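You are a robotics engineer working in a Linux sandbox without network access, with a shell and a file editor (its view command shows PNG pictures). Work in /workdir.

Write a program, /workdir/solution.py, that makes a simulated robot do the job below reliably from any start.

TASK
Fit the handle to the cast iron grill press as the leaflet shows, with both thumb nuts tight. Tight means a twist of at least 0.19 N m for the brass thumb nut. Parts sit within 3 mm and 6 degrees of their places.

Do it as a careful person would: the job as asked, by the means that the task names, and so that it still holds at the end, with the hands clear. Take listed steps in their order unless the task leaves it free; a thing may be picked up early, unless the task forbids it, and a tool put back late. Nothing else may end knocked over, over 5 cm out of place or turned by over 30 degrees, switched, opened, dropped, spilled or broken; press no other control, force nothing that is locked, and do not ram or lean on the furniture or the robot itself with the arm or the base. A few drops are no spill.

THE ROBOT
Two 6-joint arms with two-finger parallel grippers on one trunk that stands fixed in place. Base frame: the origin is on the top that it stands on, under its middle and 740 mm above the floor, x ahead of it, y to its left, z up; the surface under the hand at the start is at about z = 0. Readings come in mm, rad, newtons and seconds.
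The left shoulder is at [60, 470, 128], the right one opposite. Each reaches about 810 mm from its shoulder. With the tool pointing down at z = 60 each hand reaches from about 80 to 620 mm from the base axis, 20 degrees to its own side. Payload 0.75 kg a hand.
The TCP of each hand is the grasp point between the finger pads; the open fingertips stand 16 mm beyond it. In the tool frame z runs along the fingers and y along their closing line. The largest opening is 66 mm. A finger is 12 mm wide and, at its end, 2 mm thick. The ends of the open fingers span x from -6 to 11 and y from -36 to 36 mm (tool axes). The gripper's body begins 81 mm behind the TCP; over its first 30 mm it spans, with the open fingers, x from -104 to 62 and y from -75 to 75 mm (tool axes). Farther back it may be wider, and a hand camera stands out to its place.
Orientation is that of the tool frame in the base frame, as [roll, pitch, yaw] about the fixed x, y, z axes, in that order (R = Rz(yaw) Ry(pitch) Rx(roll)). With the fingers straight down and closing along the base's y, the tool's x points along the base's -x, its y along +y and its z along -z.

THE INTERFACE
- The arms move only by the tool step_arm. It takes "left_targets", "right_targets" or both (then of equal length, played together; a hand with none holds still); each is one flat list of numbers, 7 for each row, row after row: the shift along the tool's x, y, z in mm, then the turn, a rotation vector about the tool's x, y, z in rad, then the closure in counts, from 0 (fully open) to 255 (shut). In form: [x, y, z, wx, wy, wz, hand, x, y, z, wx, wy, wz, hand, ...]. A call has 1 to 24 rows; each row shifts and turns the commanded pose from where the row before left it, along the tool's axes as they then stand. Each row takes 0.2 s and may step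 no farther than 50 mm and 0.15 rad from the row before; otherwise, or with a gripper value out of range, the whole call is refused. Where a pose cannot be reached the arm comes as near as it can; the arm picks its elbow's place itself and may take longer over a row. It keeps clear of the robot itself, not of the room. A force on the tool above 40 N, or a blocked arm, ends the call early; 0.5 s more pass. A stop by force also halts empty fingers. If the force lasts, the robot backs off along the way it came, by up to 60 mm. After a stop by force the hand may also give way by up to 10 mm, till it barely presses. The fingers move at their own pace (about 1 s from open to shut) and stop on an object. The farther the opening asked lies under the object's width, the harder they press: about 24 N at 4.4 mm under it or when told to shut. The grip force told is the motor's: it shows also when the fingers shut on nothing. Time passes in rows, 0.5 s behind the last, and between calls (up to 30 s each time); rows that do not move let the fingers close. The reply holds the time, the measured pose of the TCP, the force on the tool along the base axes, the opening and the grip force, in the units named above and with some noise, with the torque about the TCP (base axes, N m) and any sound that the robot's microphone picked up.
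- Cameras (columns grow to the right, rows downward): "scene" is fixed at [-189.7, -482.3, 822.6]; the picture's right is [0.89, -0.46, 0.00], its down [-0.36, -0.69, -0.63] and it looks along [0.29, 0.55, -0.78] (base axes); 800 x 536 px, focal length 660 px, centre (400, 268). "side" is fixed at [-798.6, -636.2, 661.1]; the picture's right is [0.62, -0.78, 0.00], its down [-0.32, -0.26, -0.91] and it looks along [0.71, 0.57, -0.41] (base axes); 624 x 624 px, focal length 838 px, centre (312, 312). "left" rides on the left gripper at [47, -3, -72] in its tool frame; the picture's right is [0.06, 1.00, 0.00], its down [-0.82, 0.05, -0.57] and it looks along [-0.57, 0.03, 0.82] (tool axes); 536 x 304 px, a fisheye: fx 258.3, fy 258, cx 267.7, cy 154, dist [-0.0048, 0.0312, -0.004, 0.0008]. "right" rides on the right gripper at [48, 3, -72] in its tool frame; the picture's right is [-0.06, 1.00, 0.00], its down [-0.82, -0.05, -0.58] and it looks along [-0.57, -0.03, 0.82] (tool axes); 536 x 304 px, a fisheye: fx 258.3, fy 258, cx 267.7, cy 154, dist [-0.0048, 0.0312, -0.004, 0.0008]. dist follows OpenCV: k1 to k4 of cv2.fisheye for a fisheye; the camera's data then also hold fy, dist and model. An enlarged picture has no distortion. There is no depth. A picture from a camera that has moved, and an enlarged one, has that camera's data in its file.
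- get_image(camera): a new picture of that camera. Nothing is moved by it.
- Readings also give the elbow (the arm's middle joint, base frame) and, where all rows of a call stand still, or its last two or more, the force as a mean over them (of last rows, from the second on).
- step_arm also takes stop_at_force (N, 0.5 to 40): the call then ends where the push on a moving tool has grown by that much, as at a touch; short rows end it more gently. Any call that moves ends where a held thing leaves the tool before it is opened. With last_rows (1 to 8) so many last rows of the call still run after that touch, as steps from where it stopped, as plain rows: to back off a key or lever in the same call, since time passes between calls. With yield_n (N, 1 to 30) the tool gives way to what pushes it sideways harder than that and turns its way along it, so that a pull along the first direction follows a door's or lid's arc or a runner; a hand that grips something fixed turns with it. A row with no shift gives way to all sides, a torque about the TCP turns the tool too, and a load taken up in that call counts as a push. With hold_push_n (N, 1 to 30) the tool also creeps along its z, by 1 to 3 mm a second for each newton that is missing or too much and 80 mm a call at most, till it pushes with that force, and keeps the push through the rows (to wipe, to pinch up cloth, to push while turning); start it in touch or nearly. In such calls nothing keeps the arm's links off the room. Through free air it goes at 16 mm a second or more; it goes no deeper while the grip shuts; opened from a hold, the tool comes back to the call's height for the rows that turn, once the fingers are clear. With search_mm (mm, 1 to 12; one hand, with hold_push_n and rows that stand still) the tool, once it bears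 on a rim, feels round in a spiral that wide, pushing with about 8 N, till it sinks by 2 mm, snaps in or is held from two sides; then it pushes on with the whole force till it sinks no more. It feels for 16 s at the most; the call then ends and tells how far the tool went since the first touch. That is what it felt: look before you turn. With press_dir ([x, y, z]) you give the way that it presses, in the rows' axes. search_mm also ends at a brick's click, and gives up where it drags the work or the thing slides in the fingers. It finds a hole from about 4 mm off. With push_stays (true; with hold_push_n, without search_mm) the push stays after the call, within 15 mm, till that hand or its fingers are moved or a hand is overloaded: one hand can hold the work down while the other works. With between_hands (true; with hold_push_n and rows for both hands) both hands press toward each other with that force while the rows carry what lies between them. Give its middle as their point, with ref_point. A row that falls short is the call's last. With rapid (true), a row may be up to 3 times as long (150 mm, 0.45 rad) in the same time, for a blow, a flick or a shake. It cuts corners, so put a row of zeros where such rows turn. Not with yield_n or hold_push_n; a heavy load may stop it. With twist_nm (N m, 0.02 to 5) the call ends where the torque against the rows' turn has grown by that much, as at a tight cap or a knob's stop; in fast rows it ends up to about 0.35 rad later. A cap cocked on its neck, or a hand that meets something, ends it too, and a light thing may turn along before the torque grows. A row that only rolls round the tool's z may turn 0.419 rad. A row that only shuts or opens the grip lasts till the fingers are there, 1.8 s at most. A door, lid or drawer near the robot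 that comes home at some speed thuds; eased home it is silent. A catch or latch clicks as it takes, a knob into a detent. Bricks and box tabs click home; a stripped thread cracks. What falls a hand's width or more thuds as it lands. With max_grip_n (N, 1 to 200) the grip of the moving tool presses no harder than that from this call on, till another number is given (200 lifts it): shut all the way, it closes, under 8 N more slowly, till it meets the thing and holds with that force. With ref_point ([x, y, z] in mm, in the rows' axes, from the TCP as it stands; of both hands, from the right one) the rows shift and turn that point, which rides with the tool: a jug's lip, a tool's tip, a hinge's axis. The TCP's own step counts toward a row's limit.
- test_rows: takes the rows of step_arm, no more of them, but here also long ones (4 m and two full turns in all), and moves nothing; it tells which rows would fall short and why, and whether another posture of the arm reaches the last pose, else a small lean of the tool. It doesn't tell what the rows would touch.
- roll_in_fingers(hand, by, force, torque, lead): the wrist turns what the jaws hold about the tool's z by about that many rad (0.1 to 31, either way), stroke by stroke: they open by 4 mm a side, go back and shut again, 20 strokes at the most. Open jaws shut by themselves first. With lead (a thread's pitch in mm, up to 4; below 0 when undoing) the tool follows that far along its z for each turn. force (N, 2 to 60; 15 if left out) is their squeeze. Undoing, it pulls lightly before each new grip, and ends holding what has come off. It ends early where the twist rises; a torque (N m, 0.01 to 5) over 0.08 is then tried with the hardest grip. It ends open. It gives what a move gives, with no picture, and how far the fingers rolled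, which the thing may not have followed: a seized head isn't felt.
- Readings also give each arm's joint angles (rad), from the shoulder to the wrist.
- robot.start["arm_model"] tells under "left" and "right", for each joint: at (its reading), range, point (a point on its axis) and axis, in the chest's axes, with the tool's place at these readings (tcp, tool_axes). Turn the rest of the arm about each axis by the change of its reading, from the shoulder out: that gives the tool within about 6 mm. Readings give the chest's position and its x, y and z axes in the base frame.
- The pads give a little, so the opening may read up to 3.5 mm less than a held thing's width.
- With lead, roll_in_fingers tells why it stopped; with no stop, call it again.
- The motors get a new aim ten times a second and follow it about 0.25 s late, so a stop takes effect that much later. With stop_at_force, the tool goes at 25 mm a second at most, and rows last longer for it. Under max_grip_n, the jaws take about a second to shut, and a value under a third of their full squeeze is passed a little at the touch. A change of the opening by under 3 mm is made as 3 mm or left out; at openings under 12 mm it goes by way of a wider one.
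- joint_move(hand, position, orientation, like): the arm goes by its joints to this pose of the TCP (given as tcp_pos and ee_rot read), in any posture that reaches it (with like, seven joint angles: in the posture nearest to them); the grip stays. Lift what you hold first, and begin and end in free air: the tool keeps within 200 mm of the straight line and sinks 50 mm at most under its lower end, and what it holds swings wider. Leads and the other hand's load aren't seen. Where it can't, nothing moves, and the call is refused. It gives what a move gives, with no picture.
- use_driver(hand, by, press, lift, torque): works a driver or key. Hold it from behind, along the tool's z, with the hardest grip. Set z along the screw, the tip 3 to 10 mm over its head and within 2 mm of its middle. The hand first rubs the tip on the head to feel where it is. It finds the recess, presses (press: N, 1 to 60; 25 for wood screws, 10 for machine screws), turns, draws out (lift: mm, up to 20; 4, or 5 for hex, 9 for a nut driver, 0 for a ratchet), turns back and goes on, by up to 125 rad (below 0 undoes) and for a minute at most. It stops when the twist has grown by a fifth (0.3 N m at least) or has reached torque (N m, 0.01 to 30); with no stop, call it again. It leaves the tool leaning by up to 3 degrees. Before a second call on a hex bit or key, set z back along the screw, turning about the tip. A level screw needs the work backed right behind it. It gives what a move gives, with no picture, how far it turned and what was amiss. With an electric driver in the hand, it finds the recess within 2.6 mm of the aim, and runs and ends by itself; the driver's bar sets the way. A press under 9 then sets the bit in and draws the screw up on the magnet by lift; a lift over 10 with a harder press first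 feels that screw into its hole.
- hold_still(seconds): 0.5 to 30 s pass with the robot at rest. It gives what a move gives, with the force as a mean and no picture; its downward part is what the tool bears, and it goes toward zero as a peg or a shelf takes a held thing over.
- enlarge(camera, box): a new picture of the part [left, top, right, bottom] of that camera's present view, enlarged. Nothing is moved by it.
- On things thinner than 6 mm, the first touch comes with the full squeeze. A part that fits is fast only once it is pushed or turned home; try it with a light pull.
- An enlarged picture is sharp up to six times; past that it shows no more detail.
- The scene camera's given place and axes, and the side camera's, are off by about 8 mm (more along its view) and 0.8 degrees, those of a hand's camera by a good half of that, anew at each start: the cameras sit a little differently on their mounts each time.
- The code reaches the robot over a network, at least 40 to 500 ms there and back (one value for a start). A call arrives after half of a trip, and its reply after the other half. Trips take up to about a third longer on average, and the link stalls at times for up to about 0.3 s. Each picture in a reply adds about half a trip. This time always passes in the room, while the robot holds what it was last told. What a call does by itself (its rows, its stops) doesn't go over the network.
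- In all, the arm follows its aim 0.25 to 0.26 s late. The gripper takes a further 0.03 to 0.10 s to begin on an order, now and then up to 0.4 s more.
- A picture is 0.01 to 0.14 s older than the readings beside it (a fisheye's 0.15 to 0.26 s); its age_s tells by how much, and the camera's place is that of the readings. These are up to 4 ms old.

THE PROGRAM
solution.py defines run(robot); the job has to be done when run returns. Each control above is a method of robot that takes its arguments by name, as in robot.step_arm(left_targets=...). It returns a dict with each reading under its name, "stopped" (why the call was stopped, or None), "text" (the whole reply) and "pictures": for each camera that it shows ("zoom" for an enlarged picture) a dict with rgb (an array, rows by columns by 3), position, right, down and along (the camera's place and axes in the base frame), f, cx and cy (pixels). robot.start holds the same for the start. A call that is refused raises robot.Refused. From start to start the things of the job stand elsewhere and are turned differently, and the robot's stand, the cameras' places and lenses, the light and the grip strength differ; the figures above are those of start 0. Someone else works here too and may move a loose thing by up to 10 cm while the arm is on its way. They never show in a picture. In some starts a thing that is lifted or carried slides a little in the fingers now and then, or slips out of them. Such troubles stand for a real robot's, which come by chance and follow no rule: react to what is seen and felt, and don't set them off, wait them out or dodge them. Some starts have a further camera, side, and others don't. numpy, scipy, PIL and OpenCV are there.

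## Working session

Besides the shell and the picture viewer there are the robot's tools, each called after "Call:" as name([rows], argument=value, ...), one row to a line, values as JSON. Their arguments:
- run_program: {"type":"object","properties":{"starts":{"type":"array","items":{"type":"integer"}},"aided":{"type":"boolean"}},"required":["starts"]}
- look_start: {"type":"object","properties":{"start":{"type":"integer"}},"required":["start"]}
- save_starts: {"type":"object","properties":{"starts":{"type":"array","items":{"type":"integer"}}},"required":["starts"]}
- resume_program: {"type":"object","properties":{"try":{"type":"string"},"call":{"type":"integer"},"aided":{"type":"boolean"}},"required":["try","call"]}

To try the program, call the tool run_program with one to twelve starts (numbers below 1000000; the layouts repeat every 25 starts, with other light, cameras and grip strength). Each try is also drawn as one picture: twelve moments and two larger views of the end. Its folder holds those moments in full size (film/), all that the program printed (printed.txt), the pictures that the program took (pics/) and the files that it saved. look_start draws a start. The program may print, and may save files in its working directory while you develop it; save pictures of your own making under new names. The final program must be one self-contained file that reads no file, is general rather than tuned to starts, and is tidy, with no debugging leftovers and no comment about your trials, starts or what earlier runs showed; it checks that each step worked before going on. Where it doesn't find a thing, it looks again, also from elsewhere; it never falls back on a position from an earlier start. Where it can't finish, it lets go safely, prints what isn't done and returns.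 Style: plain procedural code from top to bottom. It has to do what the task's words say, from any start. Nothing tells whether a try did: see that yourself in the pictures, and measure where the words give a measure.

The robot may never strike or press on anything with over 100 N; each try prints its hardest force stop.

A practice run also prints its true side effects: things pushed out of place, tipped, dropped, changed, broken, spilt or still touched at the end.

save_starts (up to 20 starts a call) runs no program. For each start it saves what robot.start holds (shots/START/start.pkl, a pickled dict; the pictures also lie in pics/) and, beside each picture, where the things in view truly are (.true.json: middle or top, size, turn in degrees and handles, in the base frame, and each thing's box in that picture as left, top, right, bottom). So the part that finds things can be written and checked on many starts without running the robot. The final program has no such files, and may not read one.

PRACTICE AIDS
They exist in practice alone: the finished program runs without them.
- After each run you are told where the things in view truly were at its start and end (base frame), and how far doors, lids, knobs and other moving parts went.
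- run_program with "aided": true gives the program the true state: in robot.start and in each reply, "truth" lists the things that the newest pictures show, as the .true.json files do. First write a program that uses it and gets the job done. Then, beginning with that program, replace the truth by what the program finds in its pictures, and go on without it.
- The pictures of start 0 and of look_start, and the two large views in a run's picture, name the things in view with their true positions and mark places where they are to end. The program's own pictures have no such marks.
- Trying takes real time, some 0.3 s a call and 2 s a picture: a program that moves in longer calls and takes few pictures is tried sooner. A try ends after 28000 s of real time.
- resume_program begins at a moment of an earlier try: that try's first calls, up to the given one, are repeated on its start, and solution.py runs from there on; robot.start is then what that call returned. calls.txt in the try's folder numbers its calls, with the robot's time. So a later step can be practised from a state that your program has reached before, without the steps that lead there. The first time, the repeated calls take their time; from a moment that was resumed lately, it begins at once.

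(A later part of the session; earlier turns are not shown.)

View /tmp/scenes_a.png

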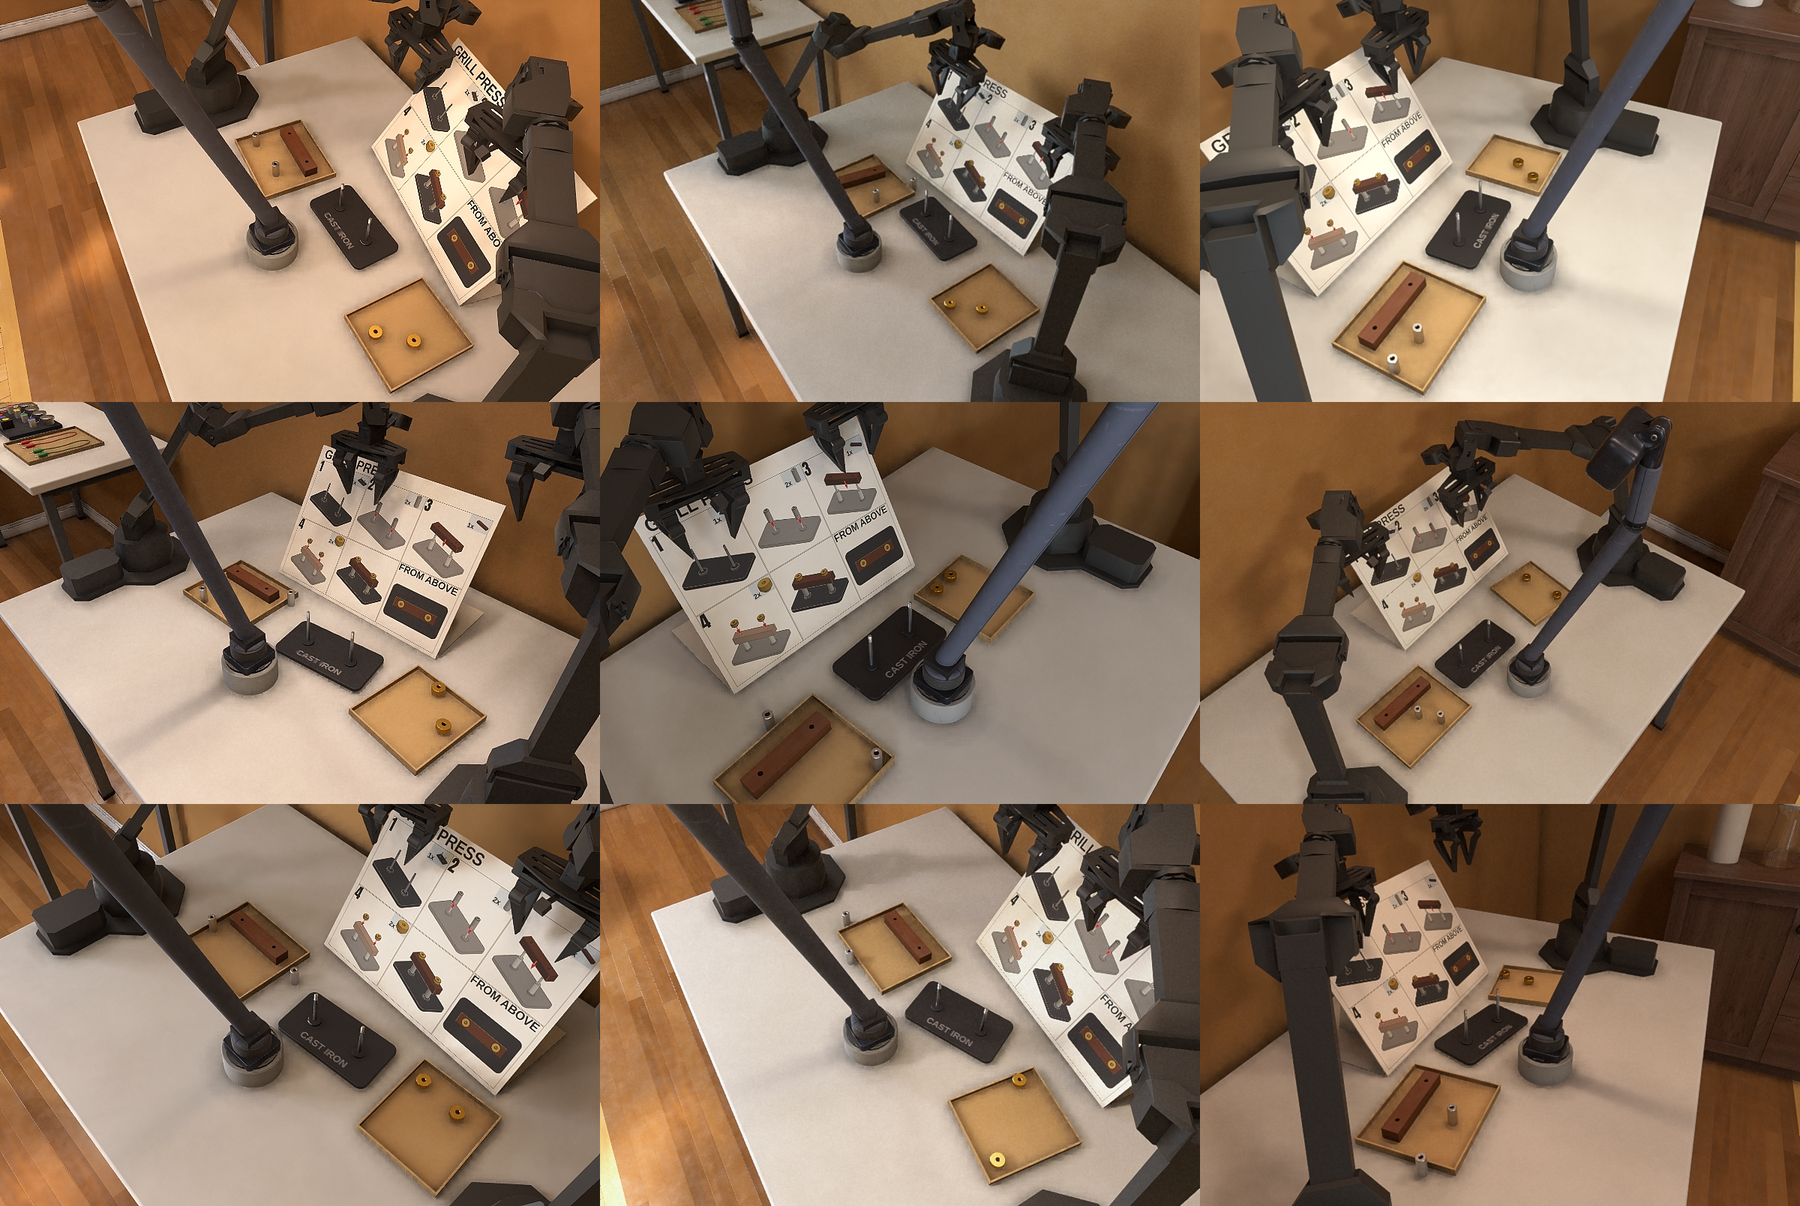

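View /tmp/scenes_b.png

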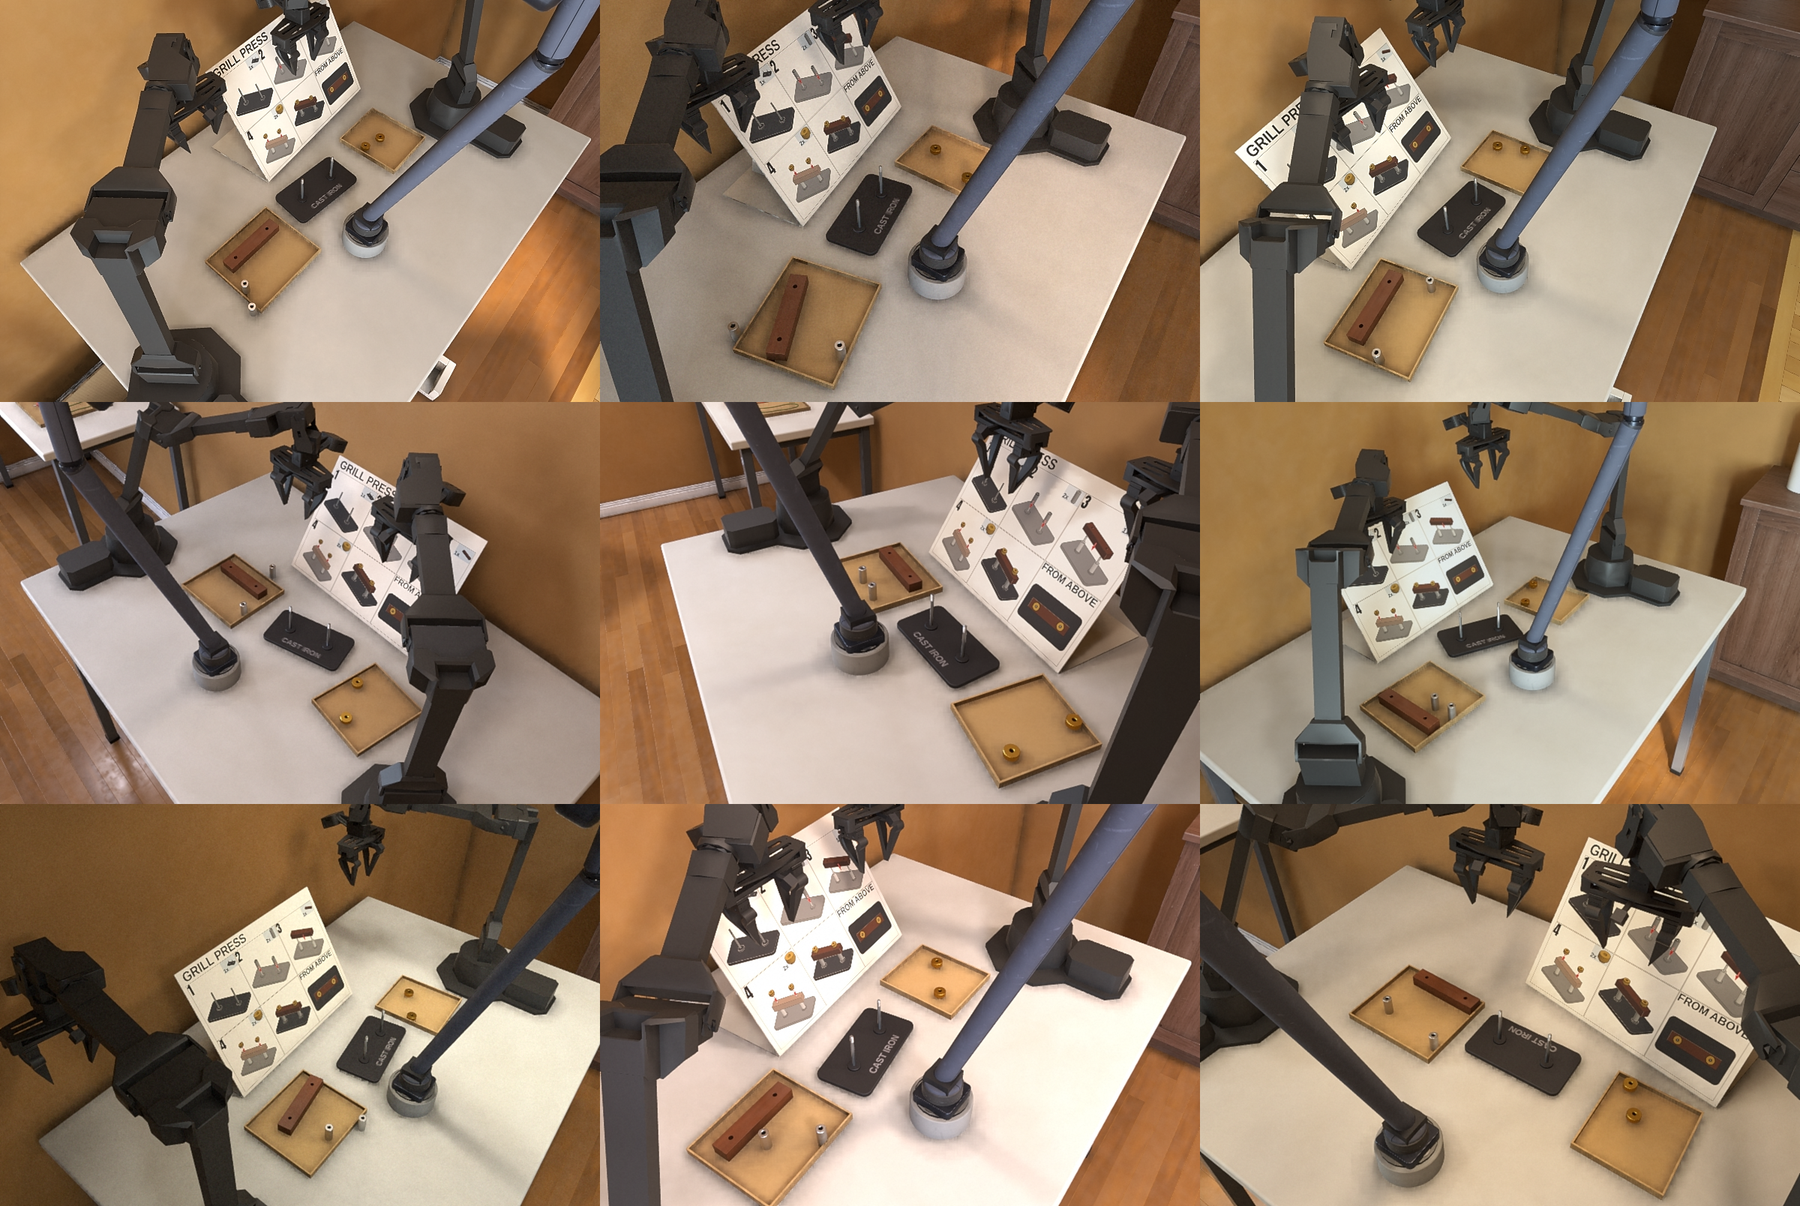

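View /tmp/scenes_c.png

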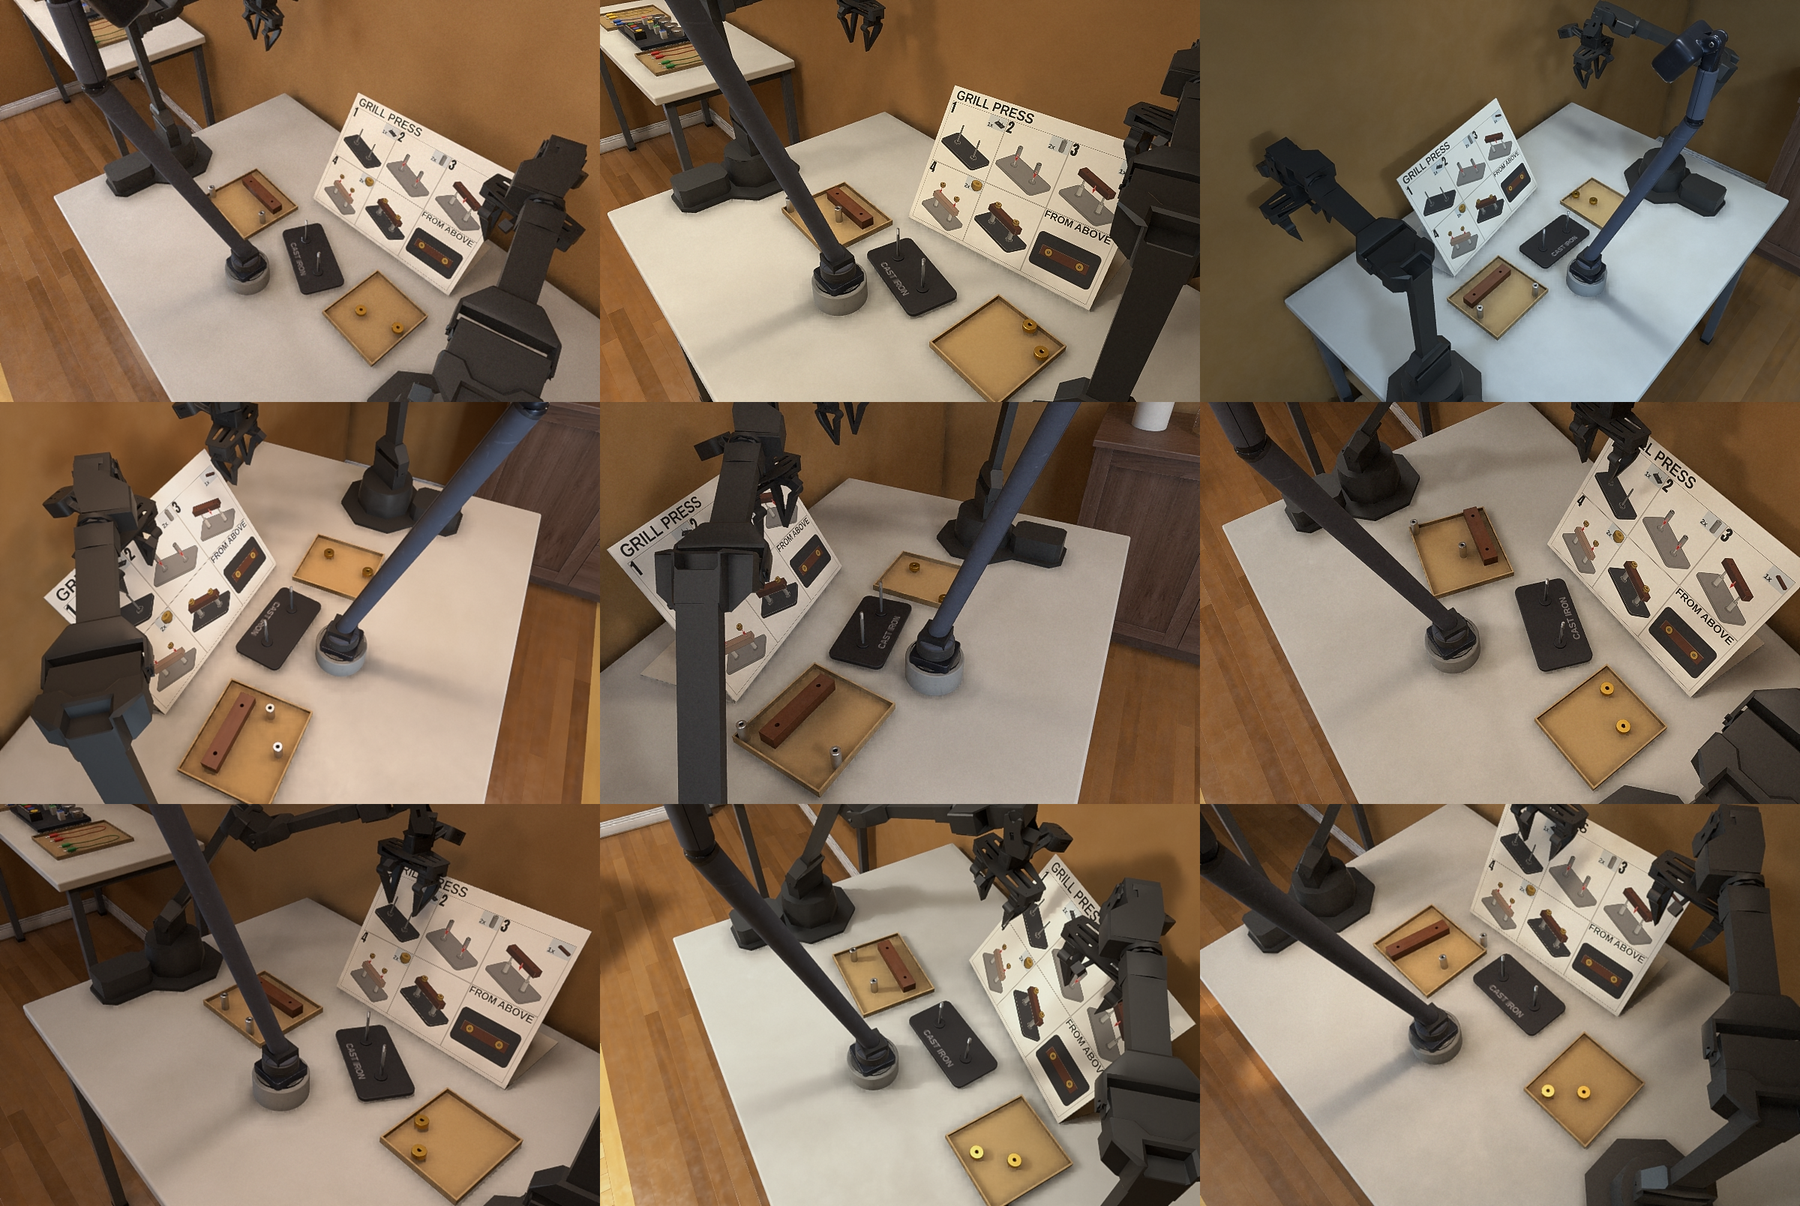

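```bash
cd /workdir; cat > solution.py <<'E'
import numpy as np
def run(robot):
    print([m for m in dir(robot) if not m.startswith('_')])
    T={}
    for t in robot.start['truth'] if isinstance(robot.start['truth'],list) else []:
        print(t)
    print(type(robot.start['truth']))
    r=robot.enlarge(camera='scene',box=[400,100,720,420]); print(r['text']); print({k:(v if k!='rgb' else v.shape) for k,v in r['pictures']['zoom'].items()})
    robot.enlarge(camera='scene',box=[350,290,490,430])
    robot.enlarge(camera='scene',box=[240,220,390,340])
    robot.enlarge(camera='scene',box=[540,400,630,490])
    r=robot.enlarge(camera='left',box=[168,20,368,220]); print(r['text']); print({k:(v if k!='rgb' else v.shape) for k,v in r['pictures']['zoom'].items()})
    r=robot.step_arm(left_targets=[0,0,0,0,0,0,0]); print(r['text']); print(r.keys(), r['pictures'].keys())
    r=robot.get_image(camera='left'); print(r['text']); print(r.keys(), r['pictures'].keys())
    r=robot.hold_still(seconds=0.5); print(r['text']); print(r.keys())
    r=robot.test_rows(left_targets=[100,0,0,0,0,0,0,0,0,100,0,0,0,0]); print(r)
E
```

```text
(no output)
```

Call:
run_program(starts=[19], aided=true)

```text
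start 19: the program ran to its end; ended at 3 s after 9 calls; force stops 0; side effects: none; picture: runs/003_start19/film.png
truly, at the start (base frame, mm): grill press plate middle [131.0, -44.0, 44.0], turned -101.0 degrees; wooden press handle middle [156.0, 198.0, 15.0], turned -91.0 degrees; steel standoff middle [119.0, 183.0, 22.0], turned 96.0 degrees; steel standoff middle [55.0, 282.0, 22.0], turned 151.0 degrees; brass thumb nut middle [175.0, -323.0, 12.0], turned -120.0 degrees; brass thumb nut middle [204.0, -275.0, 12.0], turned 75.0 degrees; grill press leaflet middle [378.0, -91.0, 133.0], turned -79.0 degrees; press nut tray middle [135.0, -265.0, 7.0], turned -90.0 degrees
truly, at the end (base frame, mm): grill press plate middle [131.0, -44.0, 44.0], turned -101.0 degrees; wooden press handle middle [156.0, 198.0, 15.0], turned -91.0 degrees; steel standoff middle [119.0, 183.0, 22.0], turned 96.0 degrees; steel standoff middle [55.0, 282.0, 22.0], turned 151.0 degrees; brass thumb nut middle [175.0, -323.0, 12.0], turned -120.0 degrees; brass thumb nut middle [204.0, -275.0, 12.0], turned 75.0 degrees; grill press leaflet middle [378.0, -91.0, 133.0], turned -79.0 degrees; press nut tray middle [135.0, -265.0, 7.0], turned -90.0 degrees
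taken
dict_keys(['stopped', 'text', 'taken', 'truth', 'pictures']) dict_keys(['left'])
time_s: 2.8
left_tcp_pos: [395.7, 468.7, 267.2]
left_ee_rot: [-3.14, -0.017, -3.141]
left_force: [0.5, 0.8, 0.8]
left_mean force: [1.01, -0.38, 0.71]
left_torque: [0.0, -0.01, 0.04]
left_finger_gap: 66.0
left_grasp_force: 0.0
left_joint angles: [0.003, -0.059, 0.0, 1.51, 0.002, 1.709, 0.003]
left_elbow: [101.9, 469.9, 430.9]
right_tcp_pos: [367.1, -338.2, 272.9]
right_ee_rot: [-3.133, -0.017, -3.138]
right_force: [1.1, 0.3, 0.4]
right_mean force: [0.76, 0.05, 0.4]
right_torque: [-0.02, -0.02, 0.0]
right_finger_gap: 66.0
right_grasp_force: 0.0
right_joint angles: [0.407, -0.061, 0.0, 1.492, -0.002, 1.73, 0.401]
right_elbow: [97.9, -454.0, 431.0]
chest position: [0.1, 0.1, 128.0]
chest axes: [[1.0, 0.0, 0.0], [0.0, 1.0, 0.0], [0.0, 0.0, 1.0]]
dict_keys(['stopped', 'text', 'time_s', 'left_tcp_pos', 'left_ee_rot', 'left_force', 'left_mean force', 'left_torque', 'left_finger_gap', 'left_grasp_force', 'left_joint angles', 'left_elbow', 'right_tcp_pos', 'right_ee_rot', 'right_force', 'right_mean force', 'right_torque', 'right_finger_gap', 'right_grasp_force', 'right_joint angles', 'right_elbow', 'chest position', 'chest axes', 'truth', 'pictures'])
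{'stopped': None, 'text': 'every row is in reach', 'every row is in reach': '', 'truth': [{'name': 'grill press plate', 'centre': [131.0, -44.0, 44.0], 'size': [190.0, 104.0, 87.0], 'yaw': -101.0, 'tilt': 0, 'foot_top_z': [0.0, 87.0]}, {'name': 'wooden press handle', 'centre': [156.0, 198.0, 15.0], 'size': [144.0, 30.0, 22.0], 'yaw': -91.0, 'tilt': 0, 'foot_top_z': [4.0, 26.0]}, {'name': 'steel standoff', 'centre': [119.0, 183.0, 22.0], 'size': [16.0, 15.0, 36.0], 'yaw': 96.0, 'tilt': 0, 'foot_top_z': [4.0, 40.0]}, {'name': 'steel standoff', 'centre': [55.0, 282.0, 22.0], 'size': [16.0, 15.0, 36.0], 'yaw': 151.0, 'tilt': 0, 'foot_top_z': [4.0, 40.0]}, {'name': 'brass thumb nut', 'centre': [175.0, -323.0, 12.0], 'size': [24.0, 23.0, 15.0], 'yaw': -120.0, 'tilt': 0, 'foot_top_z': [4.0, 19.0]}, {'name': 'brass thumb nut', 'centre': [204.0, -275.0, 12.0], 'size': [24.0, 23.0, 15.0], 'yaw': 75.0, 'tilt': 0, 'foot_top_z': [4.0, 19.0]}, {'name': 'grill press leaflet', 'centre': [378.0, -91.0, 133.0], 'size': [420.0, 193.0, 265.0], 'yaw': -79.0, 'tilt': 0, 'foot_top_z': [0.0, 265.0]}, {'name': 'press nut tray', 'centre': [135.0, -265.0, 7.0], 'size': [150.0, 170.0, 14.0], 'yaw': -90.0, 'tilt': 0, 'foot_top_z': [0.0, 14.0]}], 'pictures': {}}
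```

```bash
cd /workdir; ls -R runs/003_start19 | head -50; grep -n -v "^left_\|^right_\|^chest\|^{'name" runs/003_start19/printed.txt | cut -c1-400 | head -30; cat runs/003_start19/calls.txt
```

```text
runs/003_start19:
calls.txt
film
film.png
pics
printed.txt
solution.py

runs/003_start19/film:
00_0s.png
01_0s.png
02_0s.png
03_0s.png
04_0s.png
05_0s.png
06_3s.png
07_3s.png
08_3s.png
09_3s.png
10_3s.png
11_3s.png

runs/003_start19/pics:
000_left.json
000_left.png
000_right.json
000_right.png
000_scene.json
000_scene.png
000_side.json
000_side.png
001_zoom.json
001_zoom.png
002_zoom.json
002_zoom.png
003_zoom.json
003_zoom.png
004_zoom.json
004_zoom.png
005_zoom.json
005_zoom.png
007_left.json
007_left.png
1:['Refused', 'start']
10:<class 'list'>
11:1.68 times; it has an f, cx and cy of its own
12:{'position': array([-332.1, -580.2,  712.4]), 'right': array([ 0.7765, -0.6302,  0.    ]), 'down': array([-0.3777, -0.4653, -0.8005]), 'along': array([ 0.5045,  0.6216, -0.5993]), 'f': 1142.4, 'cx': 132.0, 'cy': 281.4, 'age_s': 0.079, 'rgb': (536, 800, 3)}
13:2.30 times; it has an f, cx and cy of its own
14:{'position': array([350.1, 466.2, 339.5]), 'right': array([-0.0593,  0.9982,  0.0017]), 'down': array([0.8274, 0.0482, 0.5595]), 'along': array([ 0.5584,  0.0346, -0.8288]), 'f': 595.1, 'cx': 266.8, 'cy': 365.6, 'age_s': 0.248, 'rgb': (536, 536, 3)}
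15:time_s: 1.5
34:left joints allow a turn about the tool's z of: [2.967, -2.967]
37:dict_keys(['stopped', 'text', 'time_s', 'left_tcp_pos', 'left_ee_rot', 'left_force', 'left_mean force', 'left_torque', 'left_finger_gap', 'left_grasp_force', 'left_joint angles', 'left_elbow', 'right_tcp_pos', 'right_ee_rot', 'right_force', 'right_mean force', 'right_torque', 'right_finger_gap', 'right_grasp_force', 'right_joint angles', 'right_elbow', "left joints allow a turn about the tool's
38:taken
39:dict_keys(['stopped', 'text', 'taken', 'truth', 'pictures']) dict_keys(['left'])
40:time_s: 2.8
61:dict_keys(['stopped', 'text', 'time_s', 'left_tcp_pos', 'left_ee_rot', 'left_force', 'left_mean force', 'left_torque', 'left_finger_gap', 'left_grasp_force', 'left_joint angles', 'left_elbow', 'right_tcp_pos', 'right_ee_rot', 'right_force', 'right_mean force', 'right_torque', 'right_finger_gap', 'right_grasp_force', 'right_joint angles', 'right_elbow', 'chest position', 'chest axes', 'truth', '
62:{'stopped': None, 'text': 'every row is in reach', 'every row is in reach': '', 'truth': [{'name': 'grill press plate', 'centre': [131.0, -44.0, 44.0], 'size': [190.0, 104.0, 87.0], 'yaw': -101.0, 'tilt': 0, 'foot_top_z': [0.0, 87.0]}, {'name': 'wooden press handle', 'centre': [156.0, 198.0, 15.0], 'size': [144.0, 30.0, 22.0], 'yaw': -91.0, 'tilt': 0, 'foot_top_z': [4.0, 26.0]}, {'name': 'steel
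1 0.1 s enlarge
2 0.3 s enlarge
3 0.4 s enlarge
4 0.6 s enlarge
5 0.7 s enlarge
6 1.5 s step_arm
7 1.6 s get_image
8 2.8 s hold_still
9 2.8 s test_rows
```

```bash
cd /workdir; sed -n 37p runs/003_start19/printed.txt | cut -c380-; python3 - <<'E'
from PIL import Image
d='runs/003_start19/pics/'
ims=[Image.open(d+f'00{i}_zoom.png') for i in range(1,6)]
print([i.size for i in ims])
W=Image.new('RGB',(1600,1072))
for i in range(4): W.paste(ims[i],((i%2)*800,(i//2)*536))
W.save('/tmp/a.png')
E
```

```text
n about the tool's z of", 'chest position', 'chest axes', 'truth', 'pictures']) dict_keys([])
[(800, 536), (800, 536), (800, 536), (800, 536), (536, 536)]
```

View /tmp/a.png

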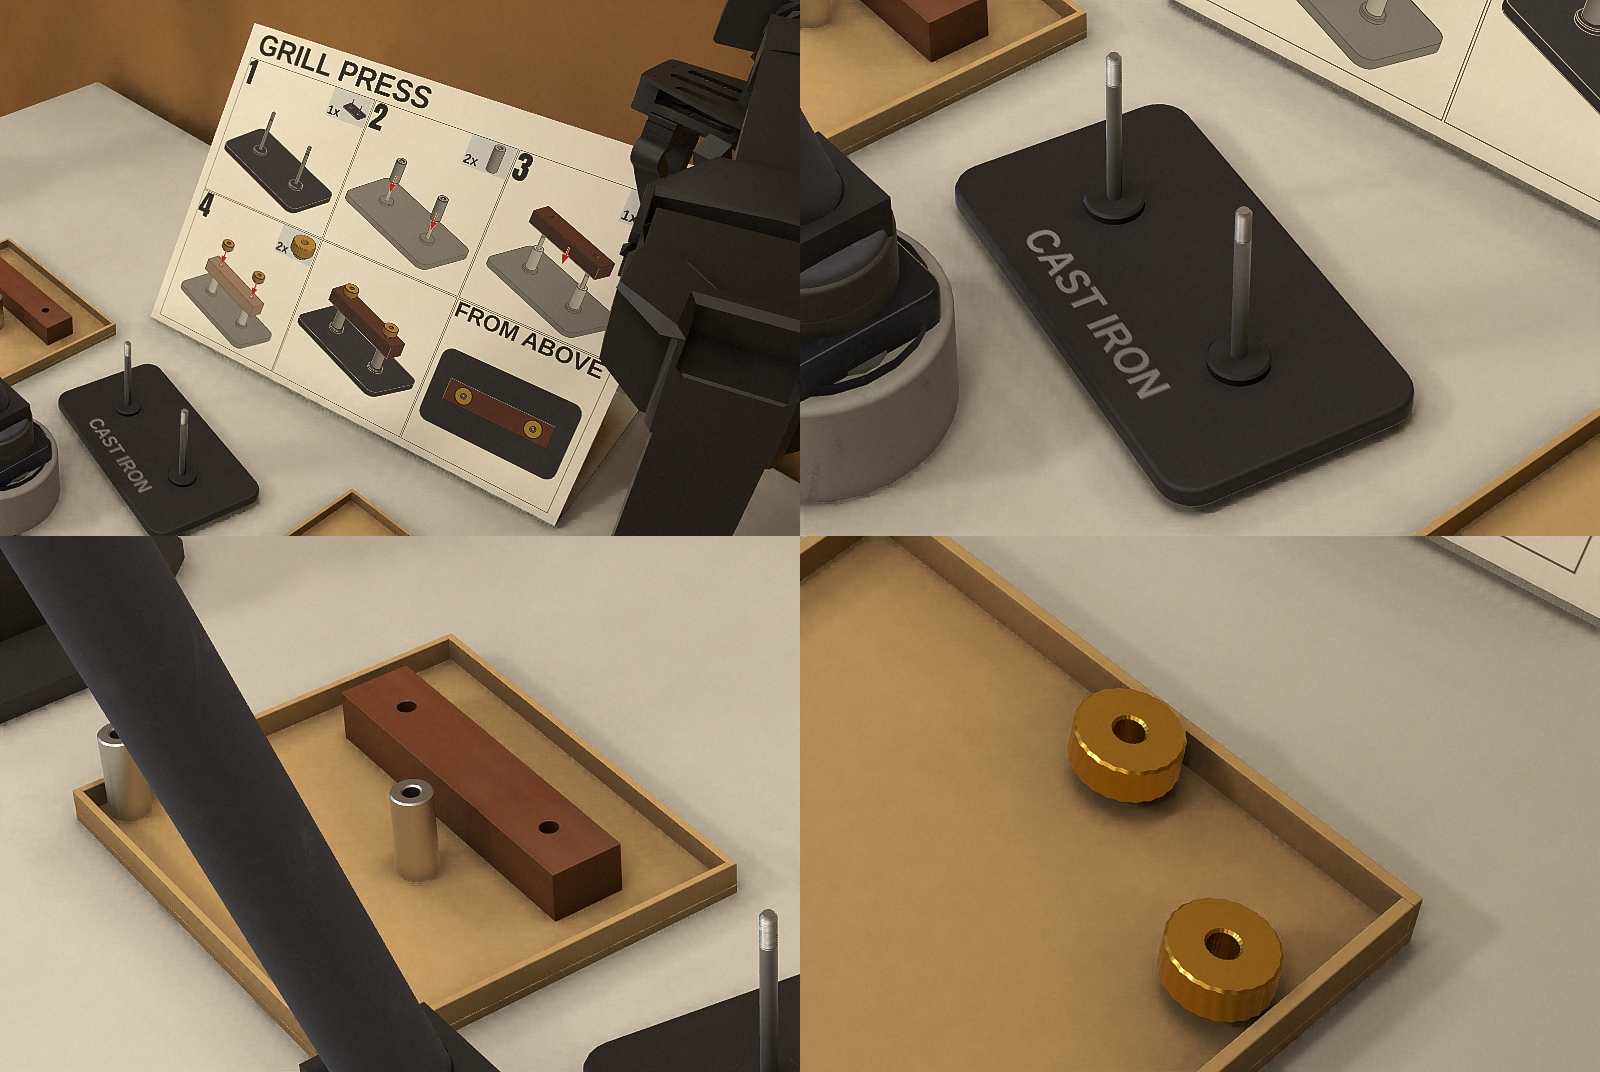

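View /workdir/runs/003_start19/film.png

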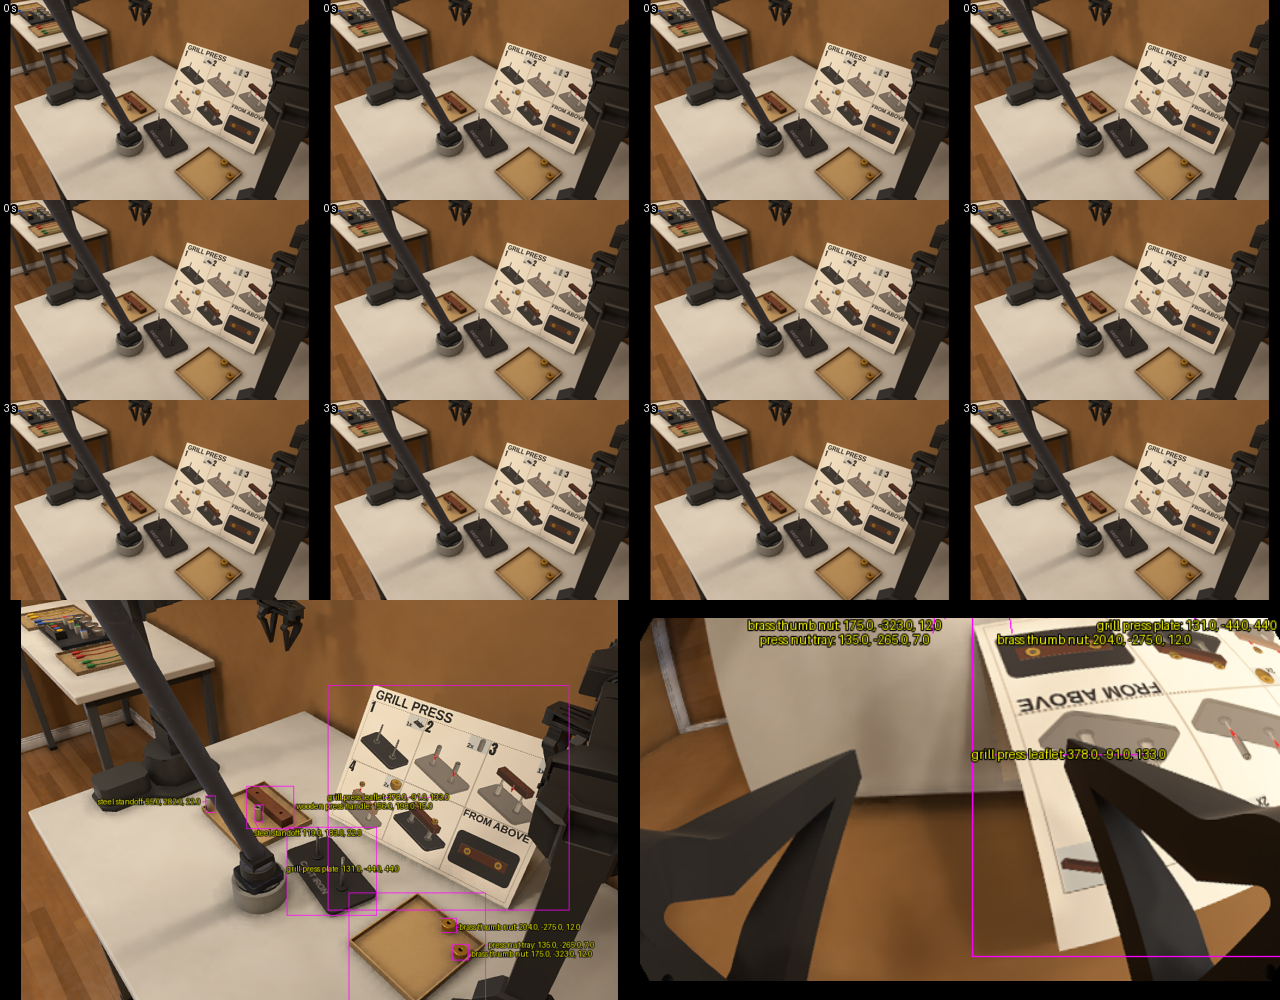

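```bash
mkdir -p /workdir/dev; cd /workdir; cat > dev/lib0.py <<'E'
import numpy as np, pickle, os, time
from scipy.spatial.transform import Rotation as Rot
np.set_printoptions(precision=2,suppress=True,linewidth=160)
LOG=[]
class S: pass
def down(yaw):
    return Rot.from_euler('z',yaw).as_matrix()@np.diag([-1.,1,-1])
def pose(r,h):
    return np.array(r[h+'_tcp_pos'],float),Rot.from_euler('xyz',r[h+'_ee_rot']).as_matrix()
def init(robot):
    S.robot=robot; S.r=robot.start; S.cmd={h:pose(robot.start,h) for h in('left','right')}; S.grip={'left':0,'right':0}; S.n=0
def call(name,tag='',**k):
    r=getattr(S.robot,name)(**k); S.n+=1
    if 'left_tcp_pos' in r: S.r=r
    LOG.append(dict(n=S.n,name=name,tag=tag,args=k,cmd={h:(S.cmd[h][0].copy(),S.cmd[h][1].copy()) for h in S.cmd},r={a:b for a,b in r.items() if a!='pictures'},last={a:b for a,b in S.r.items() if a not in('pictures','truth')}))
    return r
def save():
    pickle.dump(dict(log=LOG,start={a:b for a,b in S.robot.start.items() if a!='pictures'}),open('log.pkl','wb'))
def rows_to(h,p,R,step=30,astep=0.12,grip=None):
    p0,R0=S.cmd[h]
    if grip is not None: S.grip[h]=grip
    w=Rot.from_matrix(R0.T@R).as_rotvec()
    n=int(max(1,np.ceil(np.linalg.norm(p-p0)/step),np.ceil(np.linalg.norm(w)/astep)))
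    rows=[];Rc=R0
    for i in range(n):
        rows.append(list(Rc.T@(p-p0)/n)+list(w/n)+[S.grip[h]])
        Rc=Rc@Rot.from_rotvec(w/n).as_matrix()
    return rows
def go(h,p,R=None,step=30,grip=None,still=0,tag='',**k):
    p=np.array(p,float)
    if R is None: R=S.cmd[h][1]
    rows=rows_to(h,p,R,step,grip=grip)+[[0]*6+[S.grip[h]]]*still
    S.cmd[h]=(p,R)
    for i in range(0,len(rows),24):
        r=call('step_arm',tag,**{h+'_targets':[float(v) for row in rows[i:i+24] for v in row]},**k)
        if r['stopped']: print('STOPPED',r['stopped']); break
    return r
def rep(h,tag=''):
    p,R=pose(S.r,h); pc,Rc=S.cmd[h]
    print(tag,h,'t',S.r['time_s'],'pos',p,'err',p-pc,'rot err',np.degrees(Rot.from_matrix(R@Rc.T).as_rotvec()),'F',S.r[h+'_force'],'T',S.r[h+'_torque'],'gap',S.r[h+'_finger_gap'],S.r[h+'_grasp_force'])
def truth(name,r=None):
    r=r or S.robot.start
    return [t for t in r['truth'] if name in t['name'] and 'tray' not in t['name']]
E
cat > dev/e1.py <<'E'
def run(robot):
    init(robot); print(os.getcwd(), os.path.exists('/workdir/dev/lib0.py'))
    pl=np.array(truth('plate')[0]['centre'])
    for h,sg in(('left',1),('right',-1)):
        go(h,[260,sg*300,260],down(0)); rep(h)
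    for h,sg in(('left',1),('right',-1)):
        go(h,[pl[0],pl[1],200],down(0)); rep(h)
        call('hold_still',seconds=1); rep(h,'still')
        call('get_image',camera=h)
        go(h,[pl[0],pl[1],135]); rep(h)
        call('get_image',camera=h); call('get_image',camera='scene')
        for d in ([1,0,0],[0,1,0],[0,0,1]):
            for k in [1,1,1,1,2,2,-1,-1,-1,-1,-2,-2]:
                go(h,S.cmd[h][0]+k*np.array(d)); rep(h,str(k*np.array(d)))
        for yaw in (0.5,-0.5):
            go(h,[pl[0],pl[1],135],down(yaw)); rep(h)
            call('get_image',camera=h)
        go(h,[pl[0],pl[1],200],down(0)); 
        go(h,[200,sg*300,200],down(0)); rep(h)
        for g in (60,120,180,220,255,0):
            go(h,S.cmd[h][0],grip=g); rep(h,'grip %d'%g); call('get_image',camera=h)
    save()
E
cat dev/lib0.py dev/e1.py > solution.py
```

```text
(no output)
```

Call:
run_program(starts=[0], aided=true)

```text
start 0: the program ran to its end; ended at 155 s after 122 calls; force stops 0; side effects: none; picture: runs/004_start0/film.png
truly, at the start (base frame, mm): grill press plate middle [167.0, -26.0, 44.0], turned -88.0 degrees; wooden press handle middle [160.0, 204.0, 15.0], turned -93.0 degrees; steel standoff middle [86.0, 273.0, 22.0], turned 25.0 degrees; steel standoff middle [88.0, 170.0, 22.0], turned -93.0 degrees; brass thumb nut middle [131.0, -287.0, 12.0], turned 113.0 degrees; brass thumb nut middle [81.0, -244.0, 12.0], turned -180.0 degrees; grill press leaflet middle [378.0, -78.0, 133.0], turned -100.0 degrees; press nut tray middle [135.0, -265.0, 7.0], turned -90.0 degrees; press handle tray middle [125.0, 206.0, 7.0], turned -93.0 degrees
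truly, at the end (base frame, mm): grill press plate middle [167.0, -26.0, 44.0], turned -88.0 degrees; wooden press handle middle [160.0, 204.0, 15.0], turned -93.0 degrees; steel standoff middle [86.0, 273.0, 22.0], turned 25.0 degrees; steel standoff middle [88.0, 170.0, 22.0], turned -93.0 degrees; brass thumb nut middle [131.0, -287.0, 12.0], turned 113.0 degrees; brass thumb nut middle [81.0, -244.0, 12.0], turned -180.0 degrees; press nut tray middle [135.0, -265.0, 7.0], turned -90.0 degrees; press handle tray middle [125.0, 206.0, 7.0], turned -93.0 degrees; grill press leaflet middle [378.0, -78.0, 133.0], turned -100.0 degrees
.5 -0.8 -9.6] rot err [-1.12 -0.23 -0.09] F [1.5, 4.0, -1.2] T [0.09, 0.02, -0.01] gap 66.1 0.0
[0 0 2] right t 123.3 pos [167.  -28.  132.1] err [  0.   -2.  -10.9] rot err [-1.41 -0.11 -0.09] F [0.3, 0.7, -4.2] T [0.1, 0.0, -0.02] gap 66.1 0.1
[ 0  0 -1] right t 124.7 pos [167.3 -27.7 133.3] err [ 0.3 -1.7 -8.7] rot err [-1.29 -0.11 -0.09] F [-0.1, -0.4, -2.9] T [0.02, -0.03, -0.01] gap 66.1 0.1
[ 0  0 -1] right t 125.9 pos [167.4 -27.6 133.6] err [ 0.4 -1.6 -7.4] rot err [-1.18 -0.11 -0.09] F [0.1, 1.2, -1.7] T [-0.09, 0.01, -0.03] gap 66.1 0.0
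[ 0  0 -1] right t 127.2 pos [167.6 -27.  133.8] err [ 0.6 -1.  -6.2] rot err [-1.12 -0.17 -0.09] F [0.5, 1.9, -1.0] T [-0.06, 0.05, -0.02] gap 66.1 0.1
[ 0  0 -1] right t 128.3 pos [168.  -26.1 133.9] err [ 1.  -0.1 -5.1] rot err [-0.78 -0.29 -0.09] F [0.8, 2.2, 0.5] T [-0.05, 0.03, -0.02] gap 66.1 0.0
[ 0  0 -2] right t 129.5 pos [168.1 -25.  133.6] err [ 1.1  1.  -3.4] rot err [-0.44 -0.29 -0.09] F [1.3, 6.4, 1.0] T [-0.08, 0.04, -0.02] gap 66.1 0.0
[ 0  0 -2] right t 130.6 pos [168.1 -24.7 132.7] err [ 1.1  1.3 -2.3] rot err [-0.32 -0.4  -0.09] F [1.8, 5.1, 1.8] T [-0.08, 0.05, 0.0] gap 66.1 0.1
 right t 132.6 pos [168.3 -25.4 132. ] err [ 1.3  0.6 -3. ] rot err [-0.45 -0.44 -0.65] F [1.8, 6.0, 1.8] T [-0.07, -0.02, -0.05] gap 66.1 0.1
 right t 136.0 pos [168.1 -25.7 131.9] err [ 1.1  0.3 -3.1] rot err [-0.48 -0.46  0.25] F [0.8, 1.3, -1.1] T [0.01, -0.07, 0.08] gap 66.1 0.2
 right t 141.6 pos [ 200.2 -297.7  201. ] err [0.2 2.3 1. ] rot err [ 0.32 -0.57 -0.09] F [0.9, 3.4, 1.2] T [0.02, -0.12, -0.03] gap 66.1 0.1
grip 60 right t 143.0 pos [ 199.9 -298.8  201. ] err [-0.1  1.2  1. ] rot err [ 0.26 -0.4  -0.09] F [1.1, 3.0, 3.6] T [-0.11, 0.02, -0.08] gap 50.2 0.0
grip 120 right t 145.1 pos [ 199.5 -298.8  200.9] err [-0.5  1.2  0.9] rot err [ 0.38 -0.4  -0.09] F [1.5, 3.8, 1.8] T [-0.13, 0.04, -0.02] gap 35.0 0.1
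grip 180 right t 147.5 pos [ 199.4 -299.6  200.7] err [-0.6  0.4  0.7] rot err [ 0.26 -0.29 -0.21] F [0.1, 1.2, 0.5] T [0.02, -0.08, -0.08] gap 19.0 0.0
grip 220 right t 149.6 pos [ 199.4 -299.2  200.6] err [-0.6  0.8  0.6] rot err [ 0.49 -0.29 -0.2 ] F [1.7, 3.6, 1.9] T [-0.08, 0.03, 0.0] gap 9.9 0.0
grip 255 right t 151.6 pos [ 199.2 -299.8  200.4] err [-0.8  0.2  0.4] rot err [ 0.43 -0.23 -0.2 ] F [0.5, 1.6, 1.2] T [0.05, -0.07, -0.09] gap 0.0 19.1
grip 0 right t 154.3 pos [ 199.9 -300.2  200.4] err [-0.1 -0.2  0.4] rot err [ 0.21 -0.4  -0.21] F [2.6, 0.4, -0.1] T [0.08, -0.03, 0.03] gap 65.4 0.1
```

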